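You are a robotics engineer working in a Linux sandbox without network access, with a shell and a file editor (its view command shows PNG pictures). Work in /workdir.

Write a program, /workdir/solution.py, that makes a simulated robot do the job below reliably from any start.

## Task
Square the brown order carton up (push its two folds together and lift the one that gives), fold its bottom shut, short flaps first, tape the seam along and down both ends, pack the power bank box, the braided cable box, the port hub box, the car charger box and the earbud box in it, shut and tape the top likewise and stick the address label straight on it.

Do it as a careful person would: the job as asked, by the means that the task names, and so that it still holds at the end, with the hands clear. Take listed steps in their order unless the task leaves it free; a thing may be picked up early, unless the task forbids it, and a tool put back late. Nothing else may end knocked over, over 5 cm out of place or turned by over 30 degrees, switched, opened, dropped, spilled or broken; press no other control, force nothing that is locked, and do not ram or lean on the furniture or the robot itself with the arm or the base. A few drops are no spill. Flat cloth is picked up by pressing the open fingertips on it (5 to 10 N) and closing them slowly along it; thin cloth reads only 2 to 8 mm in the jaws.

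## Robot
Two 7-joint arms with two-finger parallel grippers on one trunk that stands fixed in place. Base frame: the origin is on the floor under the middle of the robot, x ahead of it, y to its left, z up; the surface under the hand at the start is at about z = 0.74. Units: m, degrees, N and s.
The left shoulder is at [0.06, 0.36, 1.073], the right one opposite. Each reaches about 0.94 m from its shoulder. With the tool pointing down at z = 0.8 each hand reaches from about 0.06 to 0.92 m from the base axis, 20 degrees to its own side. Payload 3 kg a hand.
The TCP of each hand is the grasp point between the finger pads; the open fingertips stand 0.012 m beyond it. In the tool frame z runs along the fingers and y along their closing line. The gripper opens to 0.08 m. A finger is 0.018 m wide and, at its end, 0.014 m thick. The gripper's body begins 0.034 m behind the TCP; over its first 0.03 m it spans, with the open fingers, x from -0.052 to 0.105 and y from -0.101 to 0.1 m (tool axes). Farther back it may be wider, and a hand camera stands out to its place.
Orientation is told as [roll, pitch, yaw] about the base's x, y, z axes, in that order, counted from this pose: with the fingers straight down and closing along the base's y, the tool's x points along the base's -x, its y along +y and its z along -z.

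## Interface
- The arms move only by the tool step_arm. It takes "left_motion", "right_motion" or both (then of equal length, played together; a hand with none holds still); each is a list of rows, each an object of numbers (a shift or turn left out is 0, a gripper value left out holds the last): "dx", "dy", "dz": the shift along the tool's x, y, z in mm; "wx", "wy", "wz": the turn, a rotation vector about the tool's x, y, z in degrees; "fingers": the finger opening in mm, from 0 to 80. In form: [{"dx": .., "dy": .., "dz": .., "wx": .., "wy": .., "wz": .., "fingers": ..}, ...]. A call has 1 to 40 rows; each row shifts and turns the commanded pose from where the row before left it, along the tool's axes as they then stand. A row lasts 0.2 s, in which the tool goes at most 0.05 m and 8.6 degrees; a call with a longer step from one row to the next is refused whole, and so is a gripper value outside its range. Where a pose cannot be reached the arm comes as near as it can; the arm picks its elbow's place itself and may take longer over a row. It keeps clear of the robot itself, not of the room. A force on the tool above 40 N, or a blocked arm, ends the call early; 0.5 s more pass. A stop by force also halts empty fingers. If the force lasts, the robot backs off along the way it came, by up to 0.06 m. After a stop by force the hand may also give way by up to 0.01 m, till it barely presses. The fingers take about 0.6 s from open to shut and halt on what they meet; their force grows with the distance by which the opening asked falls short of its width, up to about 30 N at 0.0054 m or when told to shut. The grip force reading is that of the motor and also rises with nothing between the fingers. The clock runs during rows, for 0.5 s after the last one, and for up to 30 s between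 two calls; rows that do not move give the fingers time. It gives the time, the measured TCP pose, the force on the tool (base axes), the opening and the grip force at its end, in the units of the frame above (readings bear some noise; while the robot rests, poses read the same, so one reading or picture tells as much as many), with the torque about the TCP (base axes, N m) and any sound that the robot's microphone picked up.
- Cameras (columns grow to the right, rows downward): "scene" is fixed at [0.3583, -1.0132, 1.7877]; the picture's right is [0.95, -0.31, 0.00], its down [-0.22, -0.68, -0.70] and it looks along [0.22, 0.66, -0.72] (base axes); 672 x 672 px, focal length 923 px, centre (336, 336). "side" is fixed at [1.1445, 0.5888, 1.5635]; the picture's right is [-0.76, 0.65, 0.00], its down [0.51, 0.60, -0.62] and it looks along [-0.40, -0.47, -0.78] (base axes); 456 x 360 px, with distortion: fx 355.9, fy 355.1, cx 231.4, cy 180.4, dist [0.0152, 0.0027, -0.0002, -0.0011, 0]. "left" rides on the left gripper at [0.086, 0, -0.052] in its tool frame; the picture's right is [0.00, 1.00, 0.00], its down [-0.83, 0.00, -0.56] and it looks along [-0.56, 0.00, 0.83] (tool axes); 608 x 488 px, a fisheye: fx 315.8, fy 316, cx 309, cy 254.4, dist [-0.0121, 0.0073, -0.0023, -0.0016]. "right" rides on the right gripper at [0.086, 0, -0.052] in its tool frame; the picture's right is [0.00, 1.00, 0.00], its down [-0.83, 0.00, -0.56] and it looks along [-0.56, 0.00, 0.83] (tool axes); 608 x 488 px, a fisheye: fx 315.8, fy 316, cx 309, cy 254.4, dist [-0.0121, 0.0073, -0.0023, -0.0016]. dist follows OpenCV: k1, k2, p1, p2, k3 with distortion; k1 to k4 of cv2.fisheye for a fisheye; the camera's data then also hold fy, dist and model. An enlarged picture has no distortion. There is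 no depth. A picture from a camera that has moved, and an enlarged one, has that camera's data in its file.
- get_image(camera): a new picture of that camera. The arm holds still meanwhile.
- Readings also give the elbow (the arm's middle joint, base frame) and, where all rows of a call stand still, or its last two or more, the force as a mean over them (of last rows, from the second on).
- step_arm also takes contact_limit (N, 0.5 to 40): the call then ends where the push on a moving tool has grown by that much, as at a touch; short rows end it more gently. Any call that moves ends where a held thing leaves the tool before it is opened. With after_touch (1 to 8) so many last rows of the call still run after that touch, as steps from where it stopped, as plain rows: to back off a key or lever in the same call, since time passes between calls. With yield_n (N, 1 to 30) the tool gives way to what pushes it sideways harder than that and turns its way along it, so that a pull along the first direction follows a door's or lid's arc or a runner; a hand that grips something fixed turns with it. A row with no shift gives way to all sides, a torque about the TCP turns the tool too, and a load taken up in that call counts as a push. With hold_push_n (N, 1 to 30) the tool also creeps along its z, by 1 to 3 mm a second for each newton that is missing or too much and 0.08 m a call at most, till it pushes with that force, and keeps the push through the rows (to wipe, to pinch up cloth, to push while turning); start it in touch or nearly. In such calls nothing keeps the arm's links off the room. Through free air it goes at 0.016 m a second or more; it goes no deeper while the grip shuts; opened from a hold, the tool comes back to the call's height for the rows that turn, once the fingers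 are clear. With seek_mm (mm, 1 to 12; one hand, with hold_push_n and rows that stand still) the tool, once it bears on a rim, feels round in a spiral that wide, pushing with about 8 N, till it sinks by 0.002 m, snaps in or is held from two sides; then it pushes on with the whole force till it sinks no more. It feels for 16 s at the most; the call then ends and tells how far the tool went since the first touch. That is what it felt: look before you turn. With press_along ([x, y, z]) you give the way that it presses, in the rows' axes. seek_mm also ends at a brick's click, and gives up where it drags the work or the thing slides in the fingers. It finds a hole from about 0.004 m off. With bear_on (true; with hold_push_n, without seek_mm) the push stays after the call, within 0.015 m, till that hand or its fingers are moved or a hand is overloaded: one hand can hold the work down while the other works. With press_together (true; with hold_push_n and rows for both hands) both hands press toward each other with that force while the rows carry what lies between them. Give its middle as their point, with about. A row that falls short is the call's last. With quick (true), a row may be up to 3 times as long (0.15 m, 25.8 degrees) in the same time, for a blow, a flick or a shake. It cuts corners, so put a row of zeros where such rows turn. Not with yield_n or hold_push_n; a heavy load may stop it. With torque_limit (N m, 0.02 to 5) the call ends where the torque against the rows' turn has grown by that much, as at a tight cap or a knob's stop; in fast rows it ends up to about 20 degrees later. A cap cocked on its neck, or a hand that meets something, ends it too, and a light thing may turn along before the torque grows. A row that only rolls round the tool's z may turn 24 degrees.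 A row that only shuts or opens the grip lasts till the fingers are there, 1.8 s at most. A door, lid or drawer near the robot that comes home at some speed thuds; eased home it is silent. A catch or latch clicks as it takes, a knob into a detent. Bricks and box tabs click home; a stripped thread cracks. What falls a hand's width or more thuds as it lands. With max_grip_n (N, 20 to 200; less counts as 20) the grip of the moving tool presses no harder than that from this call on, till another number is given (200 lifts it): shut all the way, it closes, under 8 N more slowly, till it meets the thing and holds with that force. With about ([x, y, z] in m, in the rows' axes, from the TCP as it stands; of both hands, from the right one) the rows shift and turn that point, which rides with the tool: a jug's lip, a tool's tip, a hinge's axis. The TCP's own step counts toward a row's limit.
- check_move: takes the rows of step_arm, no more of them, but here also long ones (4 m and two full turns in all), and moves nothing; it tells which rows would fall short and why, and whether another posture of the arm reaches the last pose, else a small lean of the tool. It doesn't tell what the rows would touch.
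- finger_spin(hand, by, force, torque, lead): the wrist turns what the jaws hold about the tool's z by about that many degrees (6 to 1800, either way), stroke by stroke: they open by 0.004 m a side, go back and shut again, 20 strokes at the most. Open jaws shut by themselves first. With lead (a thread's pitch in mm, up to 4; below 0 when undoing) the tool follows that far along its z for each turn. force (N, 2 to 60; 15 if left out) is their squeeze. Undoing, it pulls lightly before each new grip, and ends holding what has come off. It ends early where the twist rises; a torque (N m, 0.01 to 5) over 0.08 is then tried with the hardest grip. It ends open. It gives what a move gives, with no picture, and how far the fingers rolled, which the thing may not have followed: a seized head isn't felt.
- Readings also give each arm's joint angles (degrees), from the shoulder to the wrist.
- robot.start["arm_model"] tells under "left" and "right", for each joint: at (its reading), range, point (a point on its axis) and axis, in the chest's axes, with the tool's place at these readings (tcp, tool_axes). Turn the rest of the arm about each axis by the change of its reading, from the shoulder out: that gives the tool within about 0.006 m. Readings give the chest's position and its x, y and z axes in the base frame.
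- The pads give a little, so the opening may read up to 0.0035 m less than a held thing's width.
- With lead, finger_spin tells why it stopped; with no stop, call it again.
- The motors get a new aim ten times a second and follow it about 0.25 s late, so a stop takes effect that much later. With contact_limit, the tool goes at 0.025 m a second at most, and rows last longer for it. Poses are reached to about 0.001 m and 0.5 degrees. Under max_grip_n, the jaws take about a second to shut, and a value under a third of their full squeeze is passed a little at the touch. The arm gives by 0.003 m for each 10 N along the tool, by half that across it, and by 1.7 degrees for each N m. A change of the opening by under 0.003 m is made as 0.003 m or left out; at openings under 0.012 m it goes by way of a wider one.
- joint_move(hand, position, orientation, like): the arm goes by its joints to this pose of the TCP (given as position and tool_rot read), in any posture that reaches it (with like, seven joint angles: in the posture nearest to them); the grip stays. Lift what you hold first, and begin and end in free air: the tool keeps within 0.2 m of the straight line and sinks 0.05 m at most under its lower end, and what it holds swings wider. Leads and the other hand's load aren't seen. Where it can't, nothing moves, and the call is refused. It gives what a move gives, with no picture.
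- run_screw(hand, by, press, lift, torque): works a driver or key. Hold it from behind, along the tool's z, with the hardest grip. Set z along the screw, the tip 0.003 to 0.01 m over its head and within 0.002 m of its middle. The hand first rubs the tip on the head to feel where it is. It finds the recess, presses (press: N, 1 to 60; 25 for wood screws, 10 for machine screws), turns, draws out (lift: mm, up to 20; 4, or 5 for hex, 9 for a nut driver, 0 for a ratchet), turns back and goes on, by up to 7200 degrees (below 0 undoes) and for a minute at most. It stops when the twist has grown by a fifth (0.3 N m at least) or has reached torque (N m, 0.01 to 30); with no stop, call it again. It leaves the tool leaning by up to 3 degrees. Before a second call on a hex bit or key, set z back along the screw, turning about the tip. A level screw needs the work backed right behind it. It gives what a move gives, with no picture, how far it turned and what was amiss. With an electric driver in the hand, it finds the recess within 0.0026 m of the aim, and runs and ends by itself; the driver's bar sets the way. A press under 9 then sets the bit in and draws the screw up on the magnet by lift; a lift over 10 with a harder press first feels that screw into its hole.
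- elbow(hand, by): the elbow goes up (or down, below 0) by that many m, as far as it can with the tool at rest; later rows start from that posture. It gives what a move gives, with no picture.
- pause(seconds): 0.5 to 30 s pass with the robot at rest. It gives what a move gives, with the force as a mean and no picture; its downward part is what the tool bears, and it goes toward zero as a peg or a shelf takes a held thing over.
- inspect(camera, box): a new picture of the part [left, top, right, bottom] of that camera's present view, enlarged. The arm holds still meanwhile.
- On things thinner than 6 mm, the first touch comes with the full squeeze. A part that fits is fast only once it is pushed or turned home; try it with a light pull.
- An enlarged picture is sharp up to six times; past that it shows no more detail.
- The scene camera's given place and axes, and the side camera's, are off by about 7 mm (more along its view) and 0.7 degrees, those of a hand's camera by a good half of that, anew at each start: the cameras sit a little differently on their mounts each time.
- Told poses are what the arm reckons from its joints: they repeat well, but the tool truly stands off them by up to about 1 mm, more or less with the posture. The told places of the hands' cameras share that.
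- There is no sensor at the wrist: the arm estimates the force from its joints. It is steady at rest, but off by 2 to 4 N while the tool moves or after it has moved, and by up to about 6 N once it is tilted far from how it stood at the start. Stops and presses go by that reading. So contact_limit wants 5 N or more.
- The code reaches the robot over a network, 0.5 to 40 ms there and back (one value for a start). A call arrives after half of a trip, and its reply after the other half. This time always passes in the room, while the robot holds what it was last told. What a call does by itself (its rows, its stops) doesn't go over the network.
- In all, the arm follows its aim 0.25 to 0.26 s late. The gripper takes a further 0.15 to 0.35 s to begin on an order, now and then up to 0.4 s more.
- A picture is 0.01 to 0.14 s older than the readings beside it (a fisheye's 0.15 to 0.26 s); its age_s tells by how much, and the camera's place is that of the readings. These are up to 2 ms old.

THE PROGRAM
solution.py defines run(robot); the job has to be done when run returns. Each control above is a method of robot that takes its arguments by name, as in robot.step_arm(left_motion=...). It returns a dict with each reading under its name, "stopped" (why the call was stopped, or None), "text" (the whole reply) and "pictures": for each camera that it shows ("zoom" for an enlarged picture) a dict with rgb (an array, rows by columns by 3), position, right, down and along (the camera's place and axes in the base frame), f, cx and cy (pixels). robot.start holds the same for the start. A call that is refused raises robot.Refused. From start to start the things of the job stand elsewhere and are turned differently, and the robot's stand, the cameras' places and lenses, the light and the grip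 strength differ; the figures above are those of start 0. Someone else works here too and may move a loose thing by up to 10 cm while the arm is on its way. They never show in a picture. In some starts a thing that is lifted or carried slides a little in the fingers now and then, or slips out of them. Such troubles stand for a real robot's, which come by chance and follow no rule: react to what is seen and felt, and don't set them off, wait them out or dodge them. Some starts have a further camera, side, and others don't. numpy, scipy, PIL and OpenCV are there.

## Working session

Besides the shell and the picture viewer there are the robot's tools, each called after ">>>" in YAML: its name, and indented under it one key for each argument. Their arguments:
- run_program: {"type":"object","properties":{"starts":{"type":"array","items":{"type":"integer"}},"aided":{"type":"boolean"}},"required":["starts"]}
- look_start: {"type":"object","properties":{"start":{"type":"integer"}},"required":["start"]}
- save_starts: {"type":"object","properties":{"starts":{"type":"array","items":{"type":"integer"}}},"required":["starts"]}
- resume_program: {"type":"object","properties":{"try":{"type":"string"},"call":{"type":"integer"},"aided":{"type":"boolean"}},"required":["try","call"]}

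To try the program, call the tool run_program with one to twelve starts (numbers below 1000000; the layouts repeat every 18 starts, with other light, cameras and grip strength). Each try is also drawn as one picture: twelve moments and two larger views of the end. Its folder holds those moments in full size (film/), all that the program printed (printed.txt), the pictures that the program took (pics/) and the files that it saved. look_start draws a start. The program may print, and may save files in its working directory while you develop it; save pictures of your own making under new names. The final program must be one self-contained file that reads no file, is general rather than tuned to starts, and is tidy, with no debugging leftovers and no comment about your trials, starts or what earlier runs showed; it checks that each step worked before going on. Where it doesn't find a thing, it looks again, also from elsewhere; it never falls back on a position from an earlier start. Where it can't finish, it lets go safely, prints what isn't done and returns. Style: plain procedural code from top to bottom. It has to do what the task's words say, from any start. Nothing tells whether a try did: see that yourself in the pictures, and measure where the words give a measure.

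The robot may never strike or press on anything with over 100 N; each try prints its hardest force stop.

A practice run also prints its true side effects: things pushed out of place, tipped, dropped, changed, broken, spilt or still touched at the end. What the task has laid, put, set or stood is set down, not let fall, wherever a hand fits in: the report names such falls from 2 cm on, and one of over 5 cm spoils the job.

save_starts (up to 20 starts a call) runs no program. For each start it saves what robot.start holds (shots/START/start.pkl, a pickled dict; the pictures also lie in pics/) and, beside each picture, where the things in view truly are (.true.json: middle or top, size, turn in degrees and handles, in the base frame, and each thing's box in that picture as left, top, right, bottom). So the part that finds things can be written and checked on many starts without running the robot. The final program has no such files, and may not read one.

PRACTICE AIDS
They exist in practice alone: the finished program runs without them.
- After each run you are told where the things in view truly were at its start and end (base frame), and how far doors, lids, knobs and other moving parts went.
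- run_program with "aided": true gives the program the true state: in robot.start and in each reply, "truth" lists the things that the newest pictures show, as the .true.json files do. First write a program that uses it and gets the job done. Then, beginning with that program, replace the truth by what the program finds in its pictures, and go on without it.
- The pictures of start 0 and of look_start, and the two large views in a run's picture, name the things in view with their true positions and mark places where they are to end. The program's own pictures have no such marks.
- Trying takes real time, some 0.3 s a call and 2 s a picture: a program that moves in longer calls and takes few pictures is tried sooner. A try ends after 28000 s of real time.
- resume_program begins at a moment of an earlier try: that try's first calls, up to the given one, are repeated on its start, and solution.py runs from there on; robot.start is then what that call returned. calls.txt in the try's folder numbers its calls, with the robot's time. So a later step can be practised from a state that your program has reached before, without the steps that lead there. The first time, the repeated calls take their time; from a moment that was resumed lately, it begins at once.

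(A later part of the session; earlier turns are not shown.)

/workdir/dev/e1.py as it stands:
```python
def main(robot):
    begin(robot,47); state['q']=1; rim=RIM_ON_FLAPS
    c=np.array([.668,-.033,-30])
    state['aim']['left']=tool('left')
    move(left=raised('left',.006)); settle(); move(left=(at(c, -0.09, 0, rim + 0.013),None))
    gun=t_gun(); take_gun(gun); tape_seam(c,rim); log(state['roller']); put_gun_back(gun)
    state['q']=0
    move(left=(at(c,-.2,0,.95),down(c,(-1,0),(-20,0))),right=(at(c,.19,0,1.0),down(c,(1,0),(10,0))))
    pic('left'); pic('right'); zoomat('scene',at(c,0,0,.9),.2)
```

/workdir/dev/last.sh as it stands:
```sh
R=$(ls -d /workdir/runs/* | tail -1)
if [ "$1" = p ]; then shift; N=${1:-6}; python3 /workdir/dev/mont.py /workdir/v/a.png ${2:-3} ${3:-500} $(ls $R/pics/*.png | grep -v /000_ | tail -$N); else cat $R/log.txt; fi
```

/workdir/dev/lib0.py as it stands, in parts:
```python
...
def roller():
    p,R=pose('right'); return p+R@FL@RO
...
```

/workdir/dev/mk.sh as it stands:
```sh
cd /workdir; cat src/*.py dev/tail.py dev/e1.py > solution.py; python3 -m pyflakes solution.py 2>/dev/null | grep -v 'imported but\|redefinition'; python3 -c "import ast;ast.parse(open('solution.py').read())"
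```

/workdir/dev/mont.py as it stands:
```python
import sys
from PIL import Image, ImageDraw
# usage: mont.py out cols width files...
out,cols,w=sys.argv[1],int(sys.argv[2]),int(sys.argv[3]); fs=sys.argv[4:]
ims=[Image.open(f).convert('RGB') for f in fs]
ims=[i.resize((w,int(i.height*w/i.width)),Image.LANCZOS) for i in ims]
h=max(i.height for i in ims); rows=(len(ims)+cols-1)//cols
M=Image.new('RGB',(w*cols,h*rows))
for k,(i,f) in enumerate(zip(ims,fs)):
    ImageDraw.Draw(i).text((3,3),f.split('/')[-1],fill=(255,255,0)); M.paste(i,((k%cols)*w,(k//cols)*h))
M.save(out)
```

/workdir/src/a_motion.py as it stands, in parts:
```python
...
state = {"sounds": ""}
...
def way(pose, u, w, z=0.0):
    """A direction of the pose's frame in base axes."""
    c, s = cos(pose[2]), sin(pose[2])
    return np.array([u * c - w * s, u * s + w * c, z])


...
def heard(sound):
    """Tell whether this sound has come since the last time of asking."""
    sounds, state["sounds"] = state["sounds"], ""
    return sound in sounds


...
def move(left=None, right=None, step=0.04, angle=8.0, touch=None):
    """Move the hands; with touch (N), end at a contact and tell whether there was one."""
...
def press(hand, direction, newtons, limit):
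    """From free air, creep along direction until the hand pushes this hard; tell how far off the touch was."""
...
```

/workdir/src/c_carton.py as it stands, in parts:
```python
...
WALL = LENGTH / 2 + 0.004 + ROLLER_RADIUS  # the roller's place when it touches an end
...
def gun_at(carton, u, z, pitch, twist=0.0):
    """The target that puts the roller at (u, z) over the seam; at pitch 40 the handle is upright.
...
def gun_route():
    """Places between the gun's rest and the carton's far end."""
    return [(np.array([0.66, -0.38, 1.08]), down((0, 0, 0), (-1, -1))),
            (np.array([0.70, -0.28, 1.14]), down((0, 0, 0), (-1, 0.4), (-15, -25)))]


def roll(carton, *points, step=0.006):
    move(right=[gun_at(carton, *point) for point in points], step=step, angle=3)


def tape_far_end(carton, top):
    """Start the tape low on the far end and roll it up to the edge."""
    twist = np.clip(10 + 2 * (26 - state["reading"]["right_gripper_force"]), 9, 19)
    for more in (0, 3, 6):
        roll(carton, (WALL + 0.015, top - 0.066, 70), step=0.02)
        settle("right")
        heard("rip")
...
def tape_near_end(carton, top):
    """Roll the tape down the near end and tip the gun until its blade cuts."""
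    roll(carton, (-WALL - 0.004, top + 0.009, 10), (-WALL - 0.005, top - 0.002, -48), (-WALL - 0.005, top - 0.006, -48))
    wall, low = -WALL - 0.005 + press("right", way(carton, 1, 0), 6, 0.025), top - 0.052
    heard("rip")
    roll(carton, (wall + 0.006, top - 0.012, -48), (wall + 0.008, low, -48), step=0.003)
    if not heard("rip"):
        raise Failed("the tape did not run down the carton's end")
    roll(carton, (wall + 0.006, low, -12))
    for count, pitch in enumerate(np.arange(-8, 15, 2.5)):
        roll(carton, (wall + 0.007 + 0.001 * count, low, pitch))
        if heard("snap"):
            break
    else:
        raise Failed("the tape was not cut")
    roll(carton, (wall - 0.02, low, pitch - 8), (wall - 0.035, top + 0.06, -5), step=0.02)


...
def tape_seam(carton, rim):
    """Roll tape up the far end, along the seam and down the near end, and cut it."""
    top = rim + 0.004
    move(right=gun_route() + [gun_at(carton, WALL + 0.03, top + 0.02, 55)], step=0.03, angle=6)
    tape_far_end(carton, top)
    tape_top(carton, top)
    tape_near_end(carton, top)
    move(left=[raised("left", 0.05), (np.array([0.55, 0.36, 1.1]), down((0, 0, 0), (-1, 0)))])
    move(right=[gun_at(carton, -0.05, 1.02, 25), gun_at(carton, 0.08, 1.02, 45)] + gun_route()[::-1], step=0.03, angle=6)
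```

```bash
cd /workdir; sh dev/last.sh | sed 's/[bflr][BTW]=[-0-9]* //g' | tail -n +31 | sed 's/L([^R]*R/R/'; sh dev/last.sh p 4 4 450
```

```text
#78 roll:394 t231 R(-1,-1,-4)w24 [0.365 0.122 0.972] q[19, 11, 30, 145, 151, 66, -81] I=[0.669, -0.033, 0.926] y-30.0
#79 press:174 t232 R(-1,-1,-4)w24 [0.366 0.121 0.973] q[19, 11, 30, 145, 151, 65, -81] I=[0.669, -0.033, 0.926] y-30.0
#80 press:174 t233 R(-2,-0,-4)w24 [0.368 0.12  0.972] q[19, 11, 30, 145, 151, 66, -81] I=[0.669, -0.033, 0.926] y-30.0
#81 press:174 t233 R(-2,-2,-4)w24 [0.369 0.119 0.973] q[18, 11, 30, 145, 151, 66, -81] I=[0.669, -0.033, 0.926] y-30.0
#82 press:174 t234 R(-2,-1,-4)w24 [0.372 0.118 0.972] q[18, 11, 30, 144, 150, 66, -81] I=[0.669, -0.033, 0.926] y-30.0
#83 press:174 t235 R(-2,-0,-4)w24 [0.373 0.118 0.973] q[18, 11, 30, 144, 150, 66, -81] I=[0.669, -0.033, 0.926] y-30.0
#84 press:174 t236 R(-4,0,-4)w24 [0.374 0.118 0.973] q[18, 11, 29, 144, 150, 66, -81] I=[0.669, -0.033, 0.926] y-30.0
#85 press:174 t236 R(-6,1,-4)w24 [0.374 0.117 0.972] q[18, 11, 29, 144, 149, 66, -80] I=[0.669, -0.033, 0.926] y-30.0 ['heard: rip']
#86 press:174 t237 R(-7,2,-4)w24 [0.374 0.117 0.973] q[18, 11, 29, 144, 150, 66, -80] I=[0.669, -0.033, 0.926] y-30.0
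#87 roll:394 t241 R(-10,3,-2)w24 [0.376 0.114 0.926] q[18, 20, 27, 143, 147, 69, -85] I=[0.672, -0.034, 0.926] y-30.0 ['heard: rip, rip']
#88 roll:394 t246 R(-2,-1,-5)w24 [0.431 0.082 1.029] q[10, 7, 29, 144, 146, 72, -40] I=[0.672, -0.034, 0.926] y-30.0
#89 roll:394 t247 R(-2,-2,-4)w24 [0.441 0.077 1.037] q[9, 6, 29, 144, 146, 73, -36] I=[0.672, -0.034, 0.926] y-30.0
#90 roll:394 t248 R(-2,-2,-5)w24 [0.448 0.073 1.042] q[9, 6, 29, 144, 146, 73, -33] I=[0.672, -0.034, 0.926] y-30.0
#91 roll:394 t248 R(-1,-1,-5)w24 [0.455 0.069 1.047] q[8, 5, 29, 144, 145, 73, -29] I=[0.672, -0.034, 0.926] y-30.0
#92 roll:394 t249 R(-2,-1,-4)w24 [0.462 0.065 1.051] q[8, 6, 28, 143, 145, 73, -27] I=[0.672, -0.033, 0.926] y-30.0
#93 roll:394 t250 R(-2,-2,-2)w24 [0.468 0.061 1.056] q[7, 5, 28, 143, 145, 73, -23] I=[0.672, -0.033, 0.926] y-30.0
#94 roll:394 t251 R(-7,2,-1)w24 [0.475 0.058 1.06 ] q[7, 5, 28, 142, 145, 74, -20] I=[0.672, -0.034, 0.926] y-30.0
#95 roll:394 t252 R(-11,3,1)w24 [0.482 0.055 1.064] q[7, 5, 28, 142, 145, 73, -17] I=[0.672, -0.034, 0.926] y-30.0
#96 roll:394 t253 R(-10,5,6)w25 [0.488 0.051 1.069] q[6, 5, 27, 142, 145, 74, -14] I=[0.672, -0.033, 0.926] y-30.0
#97 roll:394 t254 R(-11,5,7)w25 [0.496 0.047 1.073] q[6, 5, 27, 141, 145, 74, -11] I=[0.672, -0.034, 0.926] y-30.0
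#98 roll:394 t255 R(-11,4,11)w26 [0.504 0.043 1.076] q[5, 5, 27, 140, 144, 74, -8] I=[0.672, -0.034, 0.926] y-30.0
FAILED the tape was not cut
```

View /workdir/v/a.png

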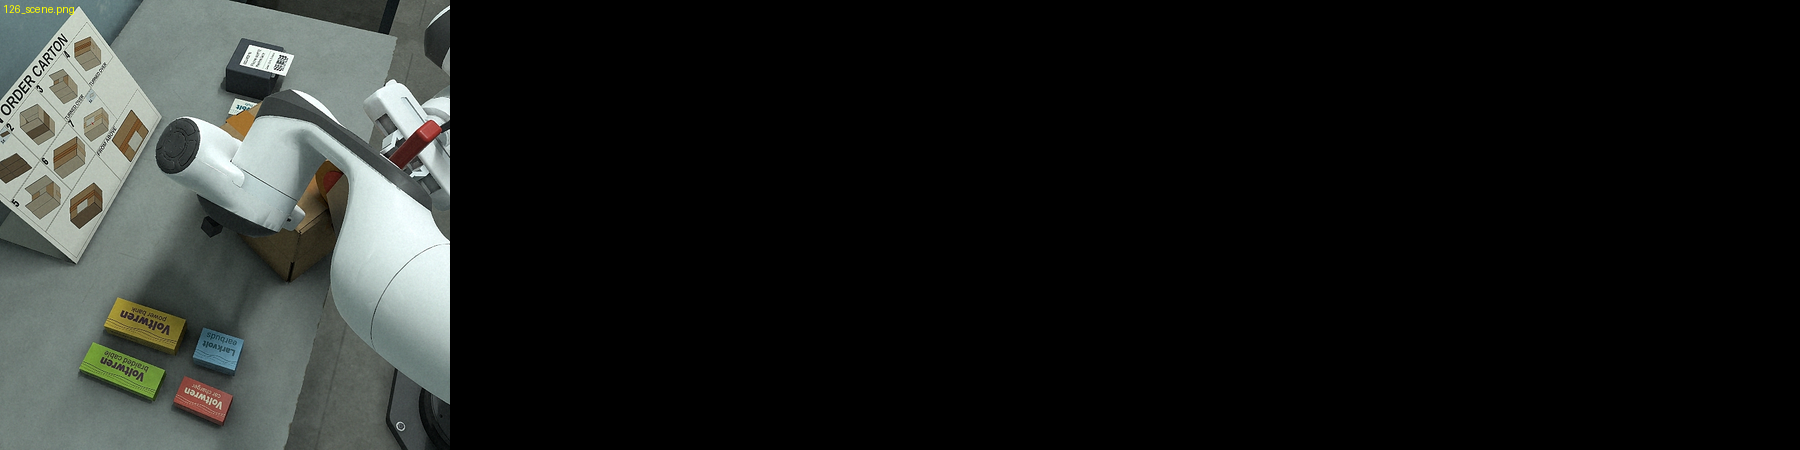

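```bash
cd /workdir; python3 - <<'E'
s=open('src/c_carton.py').read()
s=s.replace('''def roll(carton, *points, step=0.006):
    move(right=[gun_at(carton, *point) for point in points], step=step, angle=3)
''','''def roll(carton, *points, step=0.006):
    """Lead the roller through points (u, z, pitch[, twist]), turning the gun about the roller."""
    path = []
    for point in points:
        start, end = state["rolled"], np.array([*point, 0.0][:4])
        count = int(np.abs(end - start)[2:].max() // 6) + 1
        path += [gun_at(carton, *(start + (end - start) * (k + 1) / count)) for k in range(count)]
        state["rolled"] = end
    move(right=path, step=step, angle=3)
''')
s=s.replace('''    move(right=gun_route() + [gun_at(carton, WALL + 0.03, top + 0.02, 55)], step=0.03, angle=6)
''','''    state["rolled"] = np.array([WALL + 0.03, top + 0.02, 55, 0])
    move(right=gun_route() + [gun_at(carton, *state["rolled"])], step=0.03, angle=6)
''')
s=s.replace('''    move(right=[gun_at(carton, -0.05, 1.02, 25), gun_at(carton, 0.08, 1.02, 45)] + gun_route()[::-1], step=0.03, angle=6)
''','''    roll(carton, (-0.05, 1.0, 25), (0.08, 1.0, 45), step=0.03)
    move(right=gun_route()[::-1], step=0.03, angle=6)
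''')
a=s.index("    roll(carton, (wall + 0.006, low, -12))"); b=s.index("        if heard(\"snap\")")
s=s[:a]+'''    roll(carton, (wall - 0.003, low, -48), (wall - 0.003, low, -12), step=0.012)
    wall += press("right", way(carton, 1, 0), 3, 0.03) - 0.003
    for count, pitch in enumerate(np.arange(-8, 15, 2.5)):
        roll(carton, (wall + 0.006 + 0.001 * count, low, pitch))
'''+s[b:]
open('src/c_carton.py','w').write(s)
E
sh dev/mk.sh
```

```text
(no output)
```

>>> resume_program:
  try: "046_start11"
  call: 47
  aided: true

```text
start 11: the program ran to its end; ended at 244 s after 43 calls; force stops 0; side effects: order carton back bottom is still touched; order gun is still touched; picture: runs/063_start11/film.png
truly, at the start (base frame, m): brown order carton middle [0.73, 0.09, 0.742], turned -90.0 degrees; power bank box middle [0.825, 0.285, 0.758], turned 1.0 degrees; brown order carton inside top [0.685, 0.09, 0.833], turned -90.0 degrees; braided cable box middle [0.83, 0.372, 0.753], turned -1.0 degrees; port hub box middle [0.81, -0.28, 0.754], turned 1.0 degrees; car charger box middle [0.68, 0.372, 0.758], turned -2.0 degrees; earbud box middle [0.685, 0.285, 0.759], turned 2.0 degrees; address label middle [0.815, -0.405, 0.815], turned -90.0 degrees; brown order carton left bottom flap middle [0.638, 0.13, 0.749], turned to 0.0 degrees (shut 90.0, open 0.0); brown order carton back bottom flap middle [0.634, -0.09, 0.752], turned to 0.0 degrees (shut 90.0, open 0.0); brown order carton right bottom flap middle [0.638, -0.13, 0.745], turned to -0.0 degrees (shut 90.0, open 0.0); brown order carton front bottom flap middle [0.634, 0.09, 0.742], turned to 0.0 degrees (shut 90.0, open 0.0); brown order carton back wall middle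 [0.73, -0.09, 0.752], turned to 178.0 degrees (shut 90.0, open 0.0); brown order carton left wall middle [0.73, 0.13, 0.749], turned to 2.0 degrees (shut 90.0, open 0.0); brown order carton back top flap middle [0.826, -0.09, 0.752], turned to 0.0 degrees (shut 90.0, open 0.0); red tape gun middle [0.646, -0.416, 0.769], turned 92.0 degrees
truly, at the end (base frame, m): brown order carton middle [0.626, -0.114, 0.881], turned -30.0 degrees; power bank box middle [0.825, 0.285, 0.758], turned 1.0 degrees; brown order carton inside top [0.672, -0.034, 0.926], turned -30.0 degrees; braided cable box middle [0.83, 0.372, 0.753], turned -1.0 degrees; port hub box middle [0.81, -0.28, 0.754], turned 1.0 degrees; car charger box middle [0.68, 0.372, 0.758], turned -2.0 degrees; earbud box middle [0.685, 0.285, 0.759], turned 2.0 degrees; address label middle [0.815, -0.405, 0.815], turned -90.0 degrees; brown order carton back bottom flap middle [0.699, 0.004, 0.932], turned to 90.1 degrees (shut 90.0, open 0.0); red tape gun middle [0.42, 0.105, 0.956], turned -29.0 degrees; brown order carton back wall middle [0.721, 0.043, 0.881], turned to 91.6 degrees (shut 90.0, open 0.0); brown order carton left bottom flap middle [0.598, 0.006, 0.928], turned to 89.9 degrees (shut 90.0, open 0.0); brown order carton front bottom flap middle [0.649, -0.074, 0.932], turned to 90.2 degrees (shut 90.0, open 0.0); brown order carton left wall middle [0.559, 0.03, 0.881], turned to 88.4 degrees (shut 90.0, open 0.0); brown order carton right bottom flap middle [0.749, -0.077, 0.928], turned to 89.9 degrees (shut 90.0, open 0.0); brown order carton back top flap middle [0.721, 0.042, 0.785], turned to 1.4 degrees (shut 90.0, open 0.0)
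truly, parts that move: brown order carton left bottom flap turns from 90 (shut) to 0 (open) degrees: 0 at the start, 0 to 90 on the way, 89.9 at the end; brown order carton back bottom flap turns from 90 (shut) to 0 (open) degrees: 0 at the start, 0 to 90.3 on the way, 90.1 at the end; brown order carton right bottom flap turns from 90 (shut) to 0 (open) degrees: -0 at the start, -0 to 90 on the way, 89.9 at the end; brown order carton front bottom flap turns from 90 (shut) to 0 (open) degrees: 0 at the start, 0 to 90.3 on the way, 90.2 at the end; brown order carton back wall turns from 90 (shut) to 0 (open) degrees: 178 at the start, 91.6 to 178 on the way, 91.6 at the end; brown order carton left wall turns from 90 (shut) to 0 (open) degrees: 2 at the start, 2 to 88.4 on the way, 88.4 at the end; brown order carton back top flap turns from 90 (shut) to 0 (open) degrees: 0 at the start, 0 to 1.4 on the way, 1.4 at the end; brown order carton left top flap turns from 90 (shut) to 0 (open) degrees: 0 at the start, 0 to 0 on the way, 0 at the end
```

```bash
cd /workdir; sh dev/last.sh | sed 's/[bflr][BTW]=[-0-9]* //g' | tail -n +30 | sed 's/L([^R]*R/R/; s/q\[[^]]*\]//'; sh dev/last.sh p 4 4 450
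```

```text
#77 roll:401 t230 R(-3,-1,-4)w22 [0.383 0.11  1.036]  I=[0.668, -0.033, 0.926] y-30.0
#78 roll:401 t233 R(-1,-2,-4)w22 [0.363 0.121 0.974]  I=[0.668, -0.033, 0.926] y-30.0
#79 press:174 t234 R(-2,-2,-4)w22 [0.365 0.12  0.974]  I=[0.668, -0.033, 0.926] y-30.0
#80 press:174 t235 R(-2,-2,-4)w22 [0.367 0.12  0.975]  I=[0.668, -0.033, 0.926] y-30.0
#81 press:174 t236 R(-1,-1,-4)w22 [0.369 0.118 0.974]  I=[0.668, -0.033, 0.926] y-30.0
#82 press:174 t236 R(-2,-1,-4)w22 [0.37  0.117 0.974]  I=[0.668, -0.033, 0.926] y-30.0
#83 press:174 t237 R(-1,-2,-4)w22 [0.371 0.116 0.975]  I=[0.668, -0.033, 0.926] y-30.0
#84 press:174 t238 R(-2,-1,-2)w22 [0.373 0.116 0.975]  I=[0.668, -0.033, 0.926] y-30.0
#85 press:174 t238 R(-5,-0,-1)w22 [0.374 0.115 0.975]  I=[0.669, -0.033, 0.926] y-30.0
#86 press:174 t239 R(-5,-0,-1)w22 [0.374 0.115 0.975]  I=[0.669, -0.033, 0.926] y-30.0
#87 press:174 t240 R(-6,-0,-1)w22 [0.375 0.114 0.976]  I=[0.669, -0.033, 0.926] y-30.0
#88 press:174 t240 R(-8,1,0)w22 [0.375 0.115 0.975]  I=[0.669, -0.033, 0.926] y-30.0
#89 roll:401 t244 R(-12,4,3)w26 [0.378 0.113 0.928]  I=[0.672, -0.034, 0.926] y-30.0
FAILED the tape did not run down the carton's end
```

View /workdir/v/a.png

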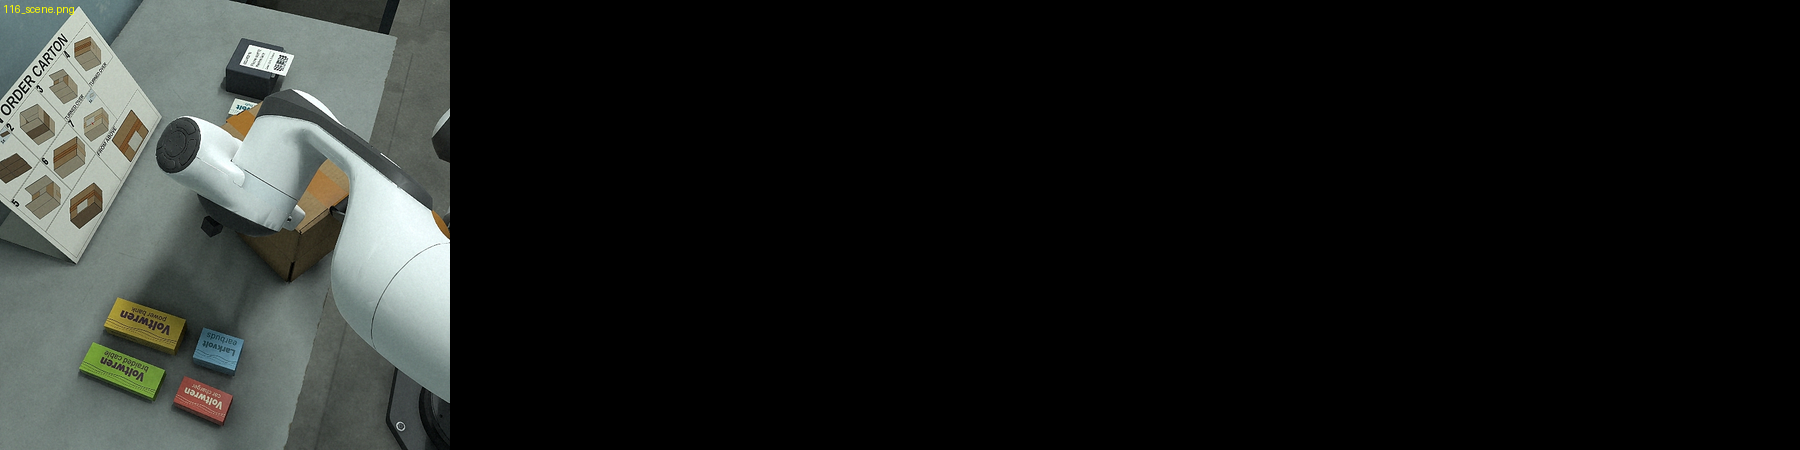

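```bash
cd /workdir; python3 - <<'E'
s=open('src/c_carton.py').read()
s=s.replace("(-WALL - 0.005, top - 0.002, -48), (-WALL - 0.005, top - 0.006, -48))","(-WALL - 0.005, top - 0.004, -10), (-WALL - 0.004, top - 0.015, -42))")
s=s.replace('wall, low = -WALL - 0.005 + press','wall, low = -WALL - 0.004 + press').replace("top - 0.052","top - 0.055")
s=s.replace("(wall + 0.006, top - 0.012, -48), (wall + 0.008, low, -48)","(wall + 0.006, top - 0.018, -42), (wall + 0.008, low, -42)").replace("(wall - 0.003, low, -48)","(wall - 0.003, low, -42)")
open('src/c_carton.py','w').write(s)
E
sh dev/mk.sh
```

```text
(no output)
```

>>> resume_program:
  try: "046_start11"
  call: 47
  aided: true

```text
start 11: the program ran to its end; ended at 297 s after 67 calls; force stops 0; side effects: none; picture: runs/064_start11/film.png
truly, at the start (base frame, m): brown order carton middle [0.73, 0.09, 0.742], turned -90.0 degrees; power bank box middle [0.825, 0.285, 0.758], turned 1.0 degrees; brown order carton inside top [0.685, 0.09, 0.833], turned -90.0 degrees; braided cable box middle [0.83, 0.372, 0.753], turned -1.0 degrees; port hub box middle [0.81, -0.28, 0.754], turned 1.0 degrees; car charger box middle [0.68, 0.372, 0.758], turned -2.0 degrees; earbud box middle [0.685, 0.285, 0.759], turned 2.0 degrees; address label middle [0.815, -0.405, 0.815], turned -90.0 degrees; brown order carton left bottom flap middle [0.638, 0.13, 0.749], turned to 0.0 degrees (shut 90.0, open 0.0); brown order carton back bottom flap middle [0.634, -0.09, 0.752], turned to 0.0 degrees (shut 90.0, open 0.0); brown order carton right bottom flap middle [0.638, -0.13, 0.745], turned to -0.0 degrees (shut 90.0, open 0.0); brown order carton front bottom flap middle [0.634, 0.09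, 0.742], turned to 0.0 degrees (shut 90.0, open 0.0); brown order carton back wall middle [0.73, -0.09, 0.752], turned to 178.0 degrees (shut 90.0, open 0.0); brown order carton left wall middle [0.73, 0.13, 0.749], turned to 2.0 degrees (shut 90.0, open 0.0); brown order carton back top flap middle [0.826, -0.09, 0.752], turned to 0.0 degrees (shut 90.0, open 0.0); red tape gun middle [0.646, -0.416, 0.769], turned 92.0 degrees
truly, at the end (base frame, m): brown order carton middle [0.624, -0.112, 0.881], turned -30.0 degrees; power bank box middle [0.825, 0.285, 0.758], turned 1.0 degrees; brown order carton inside top [0.67, -0.033, 0.926], turned -30.0 degrees; braided cable box middle [0.83, 0.372, 0.753], turned -1.0 degrees; port hub box middle [0.81, -0.28, 0.754], turned 1.0 degrees; car charger box middle [0.68, 0.372, 0.758], turned -2.0 degrees; earbud box middle [0.685, 0.285, 0.759], turned 2.0 degrees; address label middle [0.815, -0.405, 0.815], turned -90.0 degrees; brown order carton left wall middle [0.558, 0.032, 0.881], turned to 88.3 degrees (shut 90.0, open 0.0); brown order carton right bottom flap middle [0.747, -0.076, 0.928], turned to 89.9 degrees (shut 90.0, open 0.0); brown order carton right wall middle [0.786, -0.1, 0.881], turned to 88.3 degrees (shut 90.0, open 0.0); brown order carton left bottom flap middle [0.597, 0.008, 0.928], turned to 89.9 degrees (shut 90.0, open 0.0); brown order carton left top flap middle [0.558, 0.032, 0.789], turned to 0.0 degrees (shut 90.0, open 0.0); brown order carton front bottom flap middle [0.647, -0.073, 0.932], turned to 90.1 degrees (shut 90.0, open 0.0); brown order carton right top flap middle [0.786, -0.1, 0.789], turned to -0.0 degrees (shut 90.0, open 0.0); brown order carton back bottom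 flap middle [0.697, 0.005, 0.932], turned to 90.1 degrees (shut 90.0, open 0.0)
truly, parts that move: brown order carton left bottom flap turns from 90 (shut) to 0 (open) degrees: 0 at the start, 0 to 90 on the way, 89.9 at the end; brown order carton back bottom flap turns from 90 (shut) to 0 (open) degrees: 0 at the start, 0 to 90.3 on the way, 90.1 at the end; brown order carton right bottom flap turns from 90 (shut) to 0 (open) degrees: -0 at the start, -0 to 90 on the way, 89.9 at the end; brown order carton front bottom flap turns from 90 (shut) to 0 (open) degrees: 0 at the start, 0 to 90.3 on the way, 90.1 at the end; brown order carton back wall turns from 90 (shut) to 0 (open) degrees: 178 at the start, 91.6 to 178 on the way, 91.7 at the end; brown order carton left wall turns from 90 (shut) to 0 (open) degrees: 2 at the start, 2 to 88.4 on the way, 88.3 at the end; brown order carton back top flap turns from 90 (shut) to 0 (open) degrees: 0 at the start, 0 to 1.4 on the way, 1.4 at the end; brown order carton left top flap turns from 90 (shut) to 0 (open) degrees: 0 at the start, 0 to 0 on the way, 0 at the end
```

```bash
cd /workdir; sh dev/last.sh | sed 's/[bflr][BTW]=[-0-9]* //g' | tail -n +33 | sed 's/L([^R]*R/R/; s/q\[[^]]*\]//; s/I=.*y-3[0-9.]*//'; sh dev/last.sh p 4 4 450
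```

```text
#80 press:174 t227 R(-0,-1,11)w23 
#81 press:174 t228 R(-0,-1,11)w23 
#82 roll:401 t236 R(-0,-2,11)w23 [0.526 0.028 1.138]   ['heard: rip, rip, rip, rip']
#83 roll:401 t244 R(-6,1,3)w23 [0.386 0.108 1.03 ]   ['heard: rip']
#84 roll:401 t247 R(-3,-2,-4)w22 [0.368 0.118 0.974]  
#85 press:174 t248 R(-2,-2,-4)w22 [0.369 0.117 0.974]  
#86 press:174 t249 R(-5,-1,-5)w22 [0.371 0.117 0.974]  
#87 press:174 t249 R(-6,0,-4)w22 [0.371 0.117 0.974]   ['heard: rip']
#88 press:174 t250 R(-6,1,-4)w22 [0.371 0.116 0.974]  
#89 press:174 t251 R(-8,2,-4)w22 [0.372 0.116 0.974]  
#90 roll:401 t254 R(-6,1,-2)w22 [0.373 0.117 0.943]   ['heard: rip']
#91 roll:401 t258 R(-2,-0,-6)w22 [0.415 0.093 1.029]  
#92 press:174 t258 R(-1,-1,-5)w22 [0.416 0.093 1.028]  
#93 press:174 t259 R(-2,-1,-5)w22 [0.417 0.092 1.029]  
#94 press:174 t260 R(-2,-0,-4)w22 [0.418 0.091 1.03 ]  
#95 press:174 t260 R(-2,-1,-4)w22 [0.419 0.09  1.029]  
#96 press:174 t261 R(-1,-1,-4)w22 [0.42  0.09  1.028]  
#97 press:174 t262 R(-1,-1,-3)w22 [0.421 0.09  1.029]  
#98 press:174 t262 R(-2,-1,-4)w22 [0.422 0.089 1.028]  
#99 press:174 t263 R(-3,-0,-4)w22 [0.423 0.088 1.029]  
#100 press:174 t264 R(-5,-0,-4)w22 [0.424 0.088 1.029]  
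#101 press:174 t265 R(-6,1,-4)w22 [0.424 0.088 1.029]  
#102 roll:401 t266 R(-5,1,-3)w23 [0.437 0.079 1.038]  
#103 roll:401 t267 R(-6,1,-5)w23 [0.444 0.076 1.043]   ['heard: snap']
#104 roll:401 t270 R(-2,-1,-4)w23 [0.411 0.095 1.159]  
#105 tape_seam:474 t274 L(1,0,-0)w80 [0.548 0.36  1.1  ]  
#106 roll:401 t278 R(-2,-2,-4)w22 [ 0.777 -0.115  1.189]  
#107 tape_seam:476 t286 R(0,-1,-3)w22 [ 0.662 -0.38   1.079]  
[0.1952 0.037  0.018 ]
#108 put_gun_ba:458 t288 R(-1,0,-4)w22 [ 0.667 -0.459  0.979]  
#109 put_gun_ba:459 t290 R(-3,0,0)w22 [ 0.666 -0.459  0.815]  
#110 put_gun_ba:461 t292 R(-3,1,8)w22 [ 0.664 -0.46   0.784]  
#111 put_gun_ba:462 t293 R(-1,0,2)w45 [ 0.664 -0.46   0.784]  
#112 put_gun_ba:463 t294 R(-0,-0,0)w45 [ 0.664 -0.458  0.93 ]  
#113 main:554 t297 R(-0,-1,0)w45  ['right hand out of reach, approached as far as the arm can: row 9 (row 9: the arm is stretched; short by 0.012 m and 2.0 degrees)']
FAILED a move fell short (out of reach)
```

View /workdir/v/a.png

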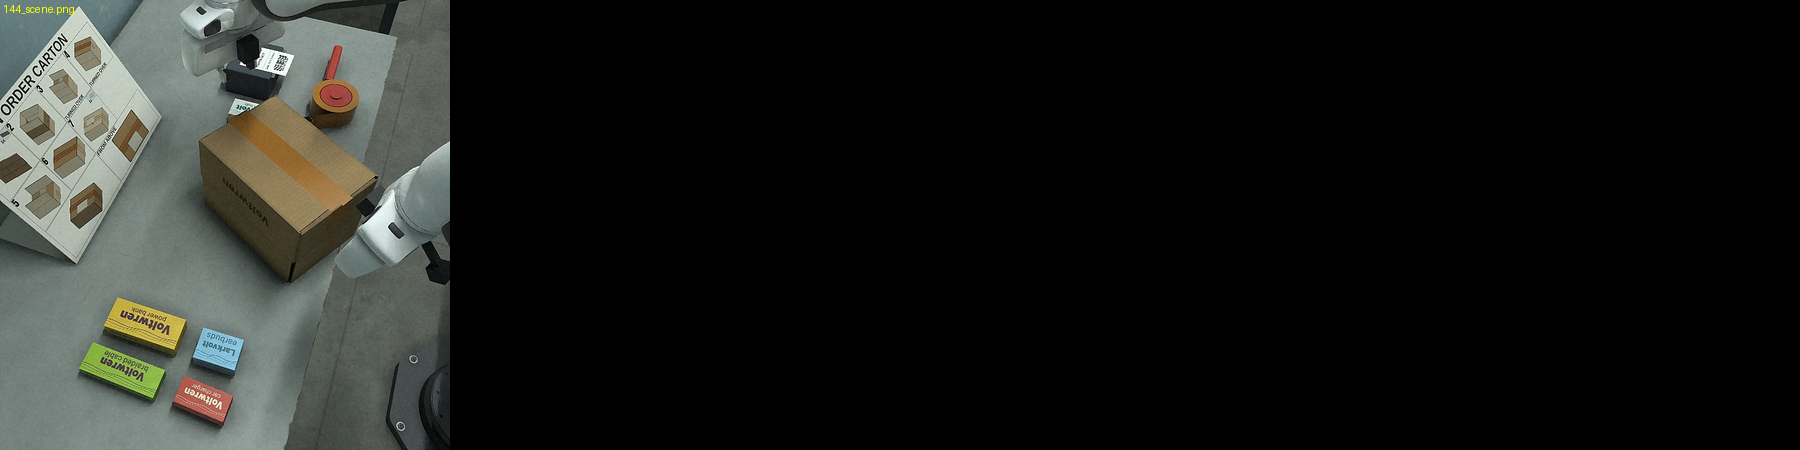

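```bash
cd /workdir && cat src/a_motion.py
```

```text
"""Make up the order carton, pack it, tape it and label it."""
import cv2
import numpy as np
from scipy.optimize import least_squares
from scipy.spatial.transform import Rotation

# Lengths are in metres and angles in degrees. A flat pose is (x, y, heading). It spans a frame
# with u along the heading, w to the left of u and z up from the floor.
TABLE = 0.74
LENGTH, WIDTH, DEPTH, FLAP, BOARD = 0.26, 0.18, 0.10, 0.088, 0.0037
RIM_ON_FLAPS = TABLE + FLAP + DEPTH + 0.003
RIM_ON_BOTTOM = TABLE + DEPTH + 0.004
WORK = np.array([0.672, -0.045, -30.0])  # both arms reach all round a carton that stands like this
HANDS = ("left", "right")
UP = np.array([0.0, 0.0, 1.0])
TOOL_DOWN = np.diag([-1.0, 1.0, -1.0])
TIP = 0.012  # the fingertips stand this far beyond the TCP

state = {"sounds": ""}


class Failed(Exception):
    """A step could not be done."""


# ---------------------------------------------------------------- geometry

def unit(v):
    v = np.asarray(v, float)
    return v / np.linalg.norm(v)


def cos(angle):
    return np.cos(np.radians(angle))


def sin(angle):
    return np.sin(np.radians(angle))


def wrap(angle, period=360.0):
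    return (angle + period / 2) % period - period / 2


def turn(axis, angle):
    return Rotation.from_rotvec(unit(axis) * np.radians(angle)).as_matrix()


def way(pose, u, w, z=0.0):
    """A direction of the pose's frame in base axes."""
    c, s = cos(pose[2]), sin(pose[2])
    return np.array([u * c - w * s, u * s + w * c, z])


def at(pose, u, w, z):
    """A point of the pose's frame in the base frame."""
    return np.array([pose[0], pose[1], 0.0]) + way(pose, u, w, z)


def local(pose, point):
    """A point of the base frame in the pose's frame."""
    return way((0, 0, -pose[2]), point[0] - pose[0], point[1] - pose[1], point[2])


def shifted(pose, u, w, angle=0.0):
    return np.array([*at(pose, u, w, 0)[:2], pose[2] + angle])


def down(pose, camera, lean=(0, 0)):
    """Tool axes: fingers down, the camera toward (u, w), the wrist leaning toward (u, w)."""
    x = unit(way(pose, *camera))
    axes = np.column_stack([x, np.cross(-UP, x), -UP])
    angle = np.hypot(*lean)
    return turn(np.cross(UP, way(pose, *lean)), angle) @ axes if angle else axes


# ---------------------------------------------------------------- the arms

def call(name, **arguments):
    reply = getattr(state["robot"], name)(**arguments)
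    if "left_position" in reply:
        state["reading"] = reply
        state["sounds"] += "".join(line for line in reply["text"].splitlines() if line.startswith("heard"))
    return reply


def heard(sound):
    """Tell whether this sound has come since the last time of asking."""
    sounds, state["sounds"] = state["sounds"], ""
    return sound in sounds


def tool(hand):
    """The measured position and axes of a hand."""
    reading = state["reading"]
    axes = Rotation.from_euler("xyz", reading[hand + "_tool_rot"], degrees=True).as_matrix()
    return np.array(reading[hand + "_position"], float), axes @ TOOL_DOWN


def force(hand):
    return np.array(state["reading"][hand + "_ft_force"], float)


def opening(hand):
    return state["reading"][hand + "_width"]


def plan(targets, step, angle):
    """Rows that lead the hands together through lists of (position, axes[, fingers])."""
    now = {hand: state["aim"][hand] for hand in targets}
    rows = {hand: [] for hand in targets}
    for points in zip(*targets.values()):
        legs, count = {}, 1
        for hand, point in zip(targets, points):
            position, axes = now[hand]
            shift = np.zeros(3) if point[0] is None else point[0] - position
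            spin = np.zeros(3) if point[1] is None else Rotation.from_matrix(axes.T @ point[1]).as_rotvec()
            legs[hand] = shift, spin, point[2] if len(point) > 2 else None
            count = max(count, np.linalg.norm(shift) / step, np.degrees(np.linalg.norm(spin)) / angle)
        count = int(np.ceil(count - 1e-6))
        for hand, (shift, spin, fingers) in legs.items():
            position, axes = now[hand]
            for _ in range(count):
                values = [*(axes.T @ shift * 1000 / count), *(np.degrees(spin) / count)]
                row = dict(zip(("dx", "dy", "dz", "wx", "wy", "wz"), map(float, values)))
                if fingers is not None:
                    row["fingers"] = float(fingers)
                rows[hand].append(row)
                axes = axes @ Rotation.from_rotvec(spin / count).as_matrix()
            now[hand] = position + shift, axes
    return rows, now


def move(left=None, right=None, step=0.04, angle=8.0, touch=None):
    """Move the hands; with touch (N), end at a contact and tell whether there was one."""
    targets = {hand: points if isinstance(points, list) else [points]
               for hand, points in zip(HANDS, (left, right)) if points is not None}
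    rows, end = plan(targets, step, angle)
    options = {"contact_limit": touch} if touch else {}
    for first in range(0, len(next(iter(rows.values()))), 40):
        reply = call("step_arm", **{hand + "_motion": rows[hand][first:first + 40] for hand in rows}, **options)
        short = "out of reach" in reply["text"] or "would meet" in reply["text"]
        if reply["stopped"] or short:
            state["aim"].update({hand: tool(hand) for hand in rows})
            if touch and not short:
                return True
            raise Failed("a move fell short (%s)" % (reply["stopped"] or "out of reach"))
    state["aim"].update(end)
    return False


def move_both(pairs, **options):
    """Move both hands through a list of (left target, right target)."""
    return move([pair[0] for pair in pairs], [pair[1] for pair in pairs], **options)


def move_one(hand, points, **options):
    return move(**{hand: points}, **options)


def settle(*hands):
    """Count further moves from where these hands truly are; for use in free air."""
    state["aim"].update({hand: tool(hand) for hand in hands or HANDS})


def press(hand, direction, newtons, limit):
    """From free air, creep along direction until the hand pushes this hard; tell how far off the touch was."""
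    settle(hand)
    free, gone, pushing = force(hand), 0.0, 0.0
    while pushing < newtons:
        if gone > limit:
            raise Failed("the %s hand met nothing where it should press" % hand)
        step = np.clip((newtons - pushing) / 3300, 0.001, 0.003)
        move_one(hand, (state["aim"][hand][0] + step * direction, None))
        gone, pushing = gone + step, (free - force(hand)) @ direction
    return gone - pushing / 1800


def fingers(**openings):
    call("step_arm", **{hand + "_motion": [{"fingers": float(mm)}] for hand, mm in openings.items()})


def raised(hand, by, *jaws):
    """The target that lies this much above the hand's present aim."""
    return (state["aim"][hand][0] + by * UP, None, *jaws)


def above(target, by, *jaws):
    return (target[0] + by * UP, target[1], *(jaws or target[2:]))
```

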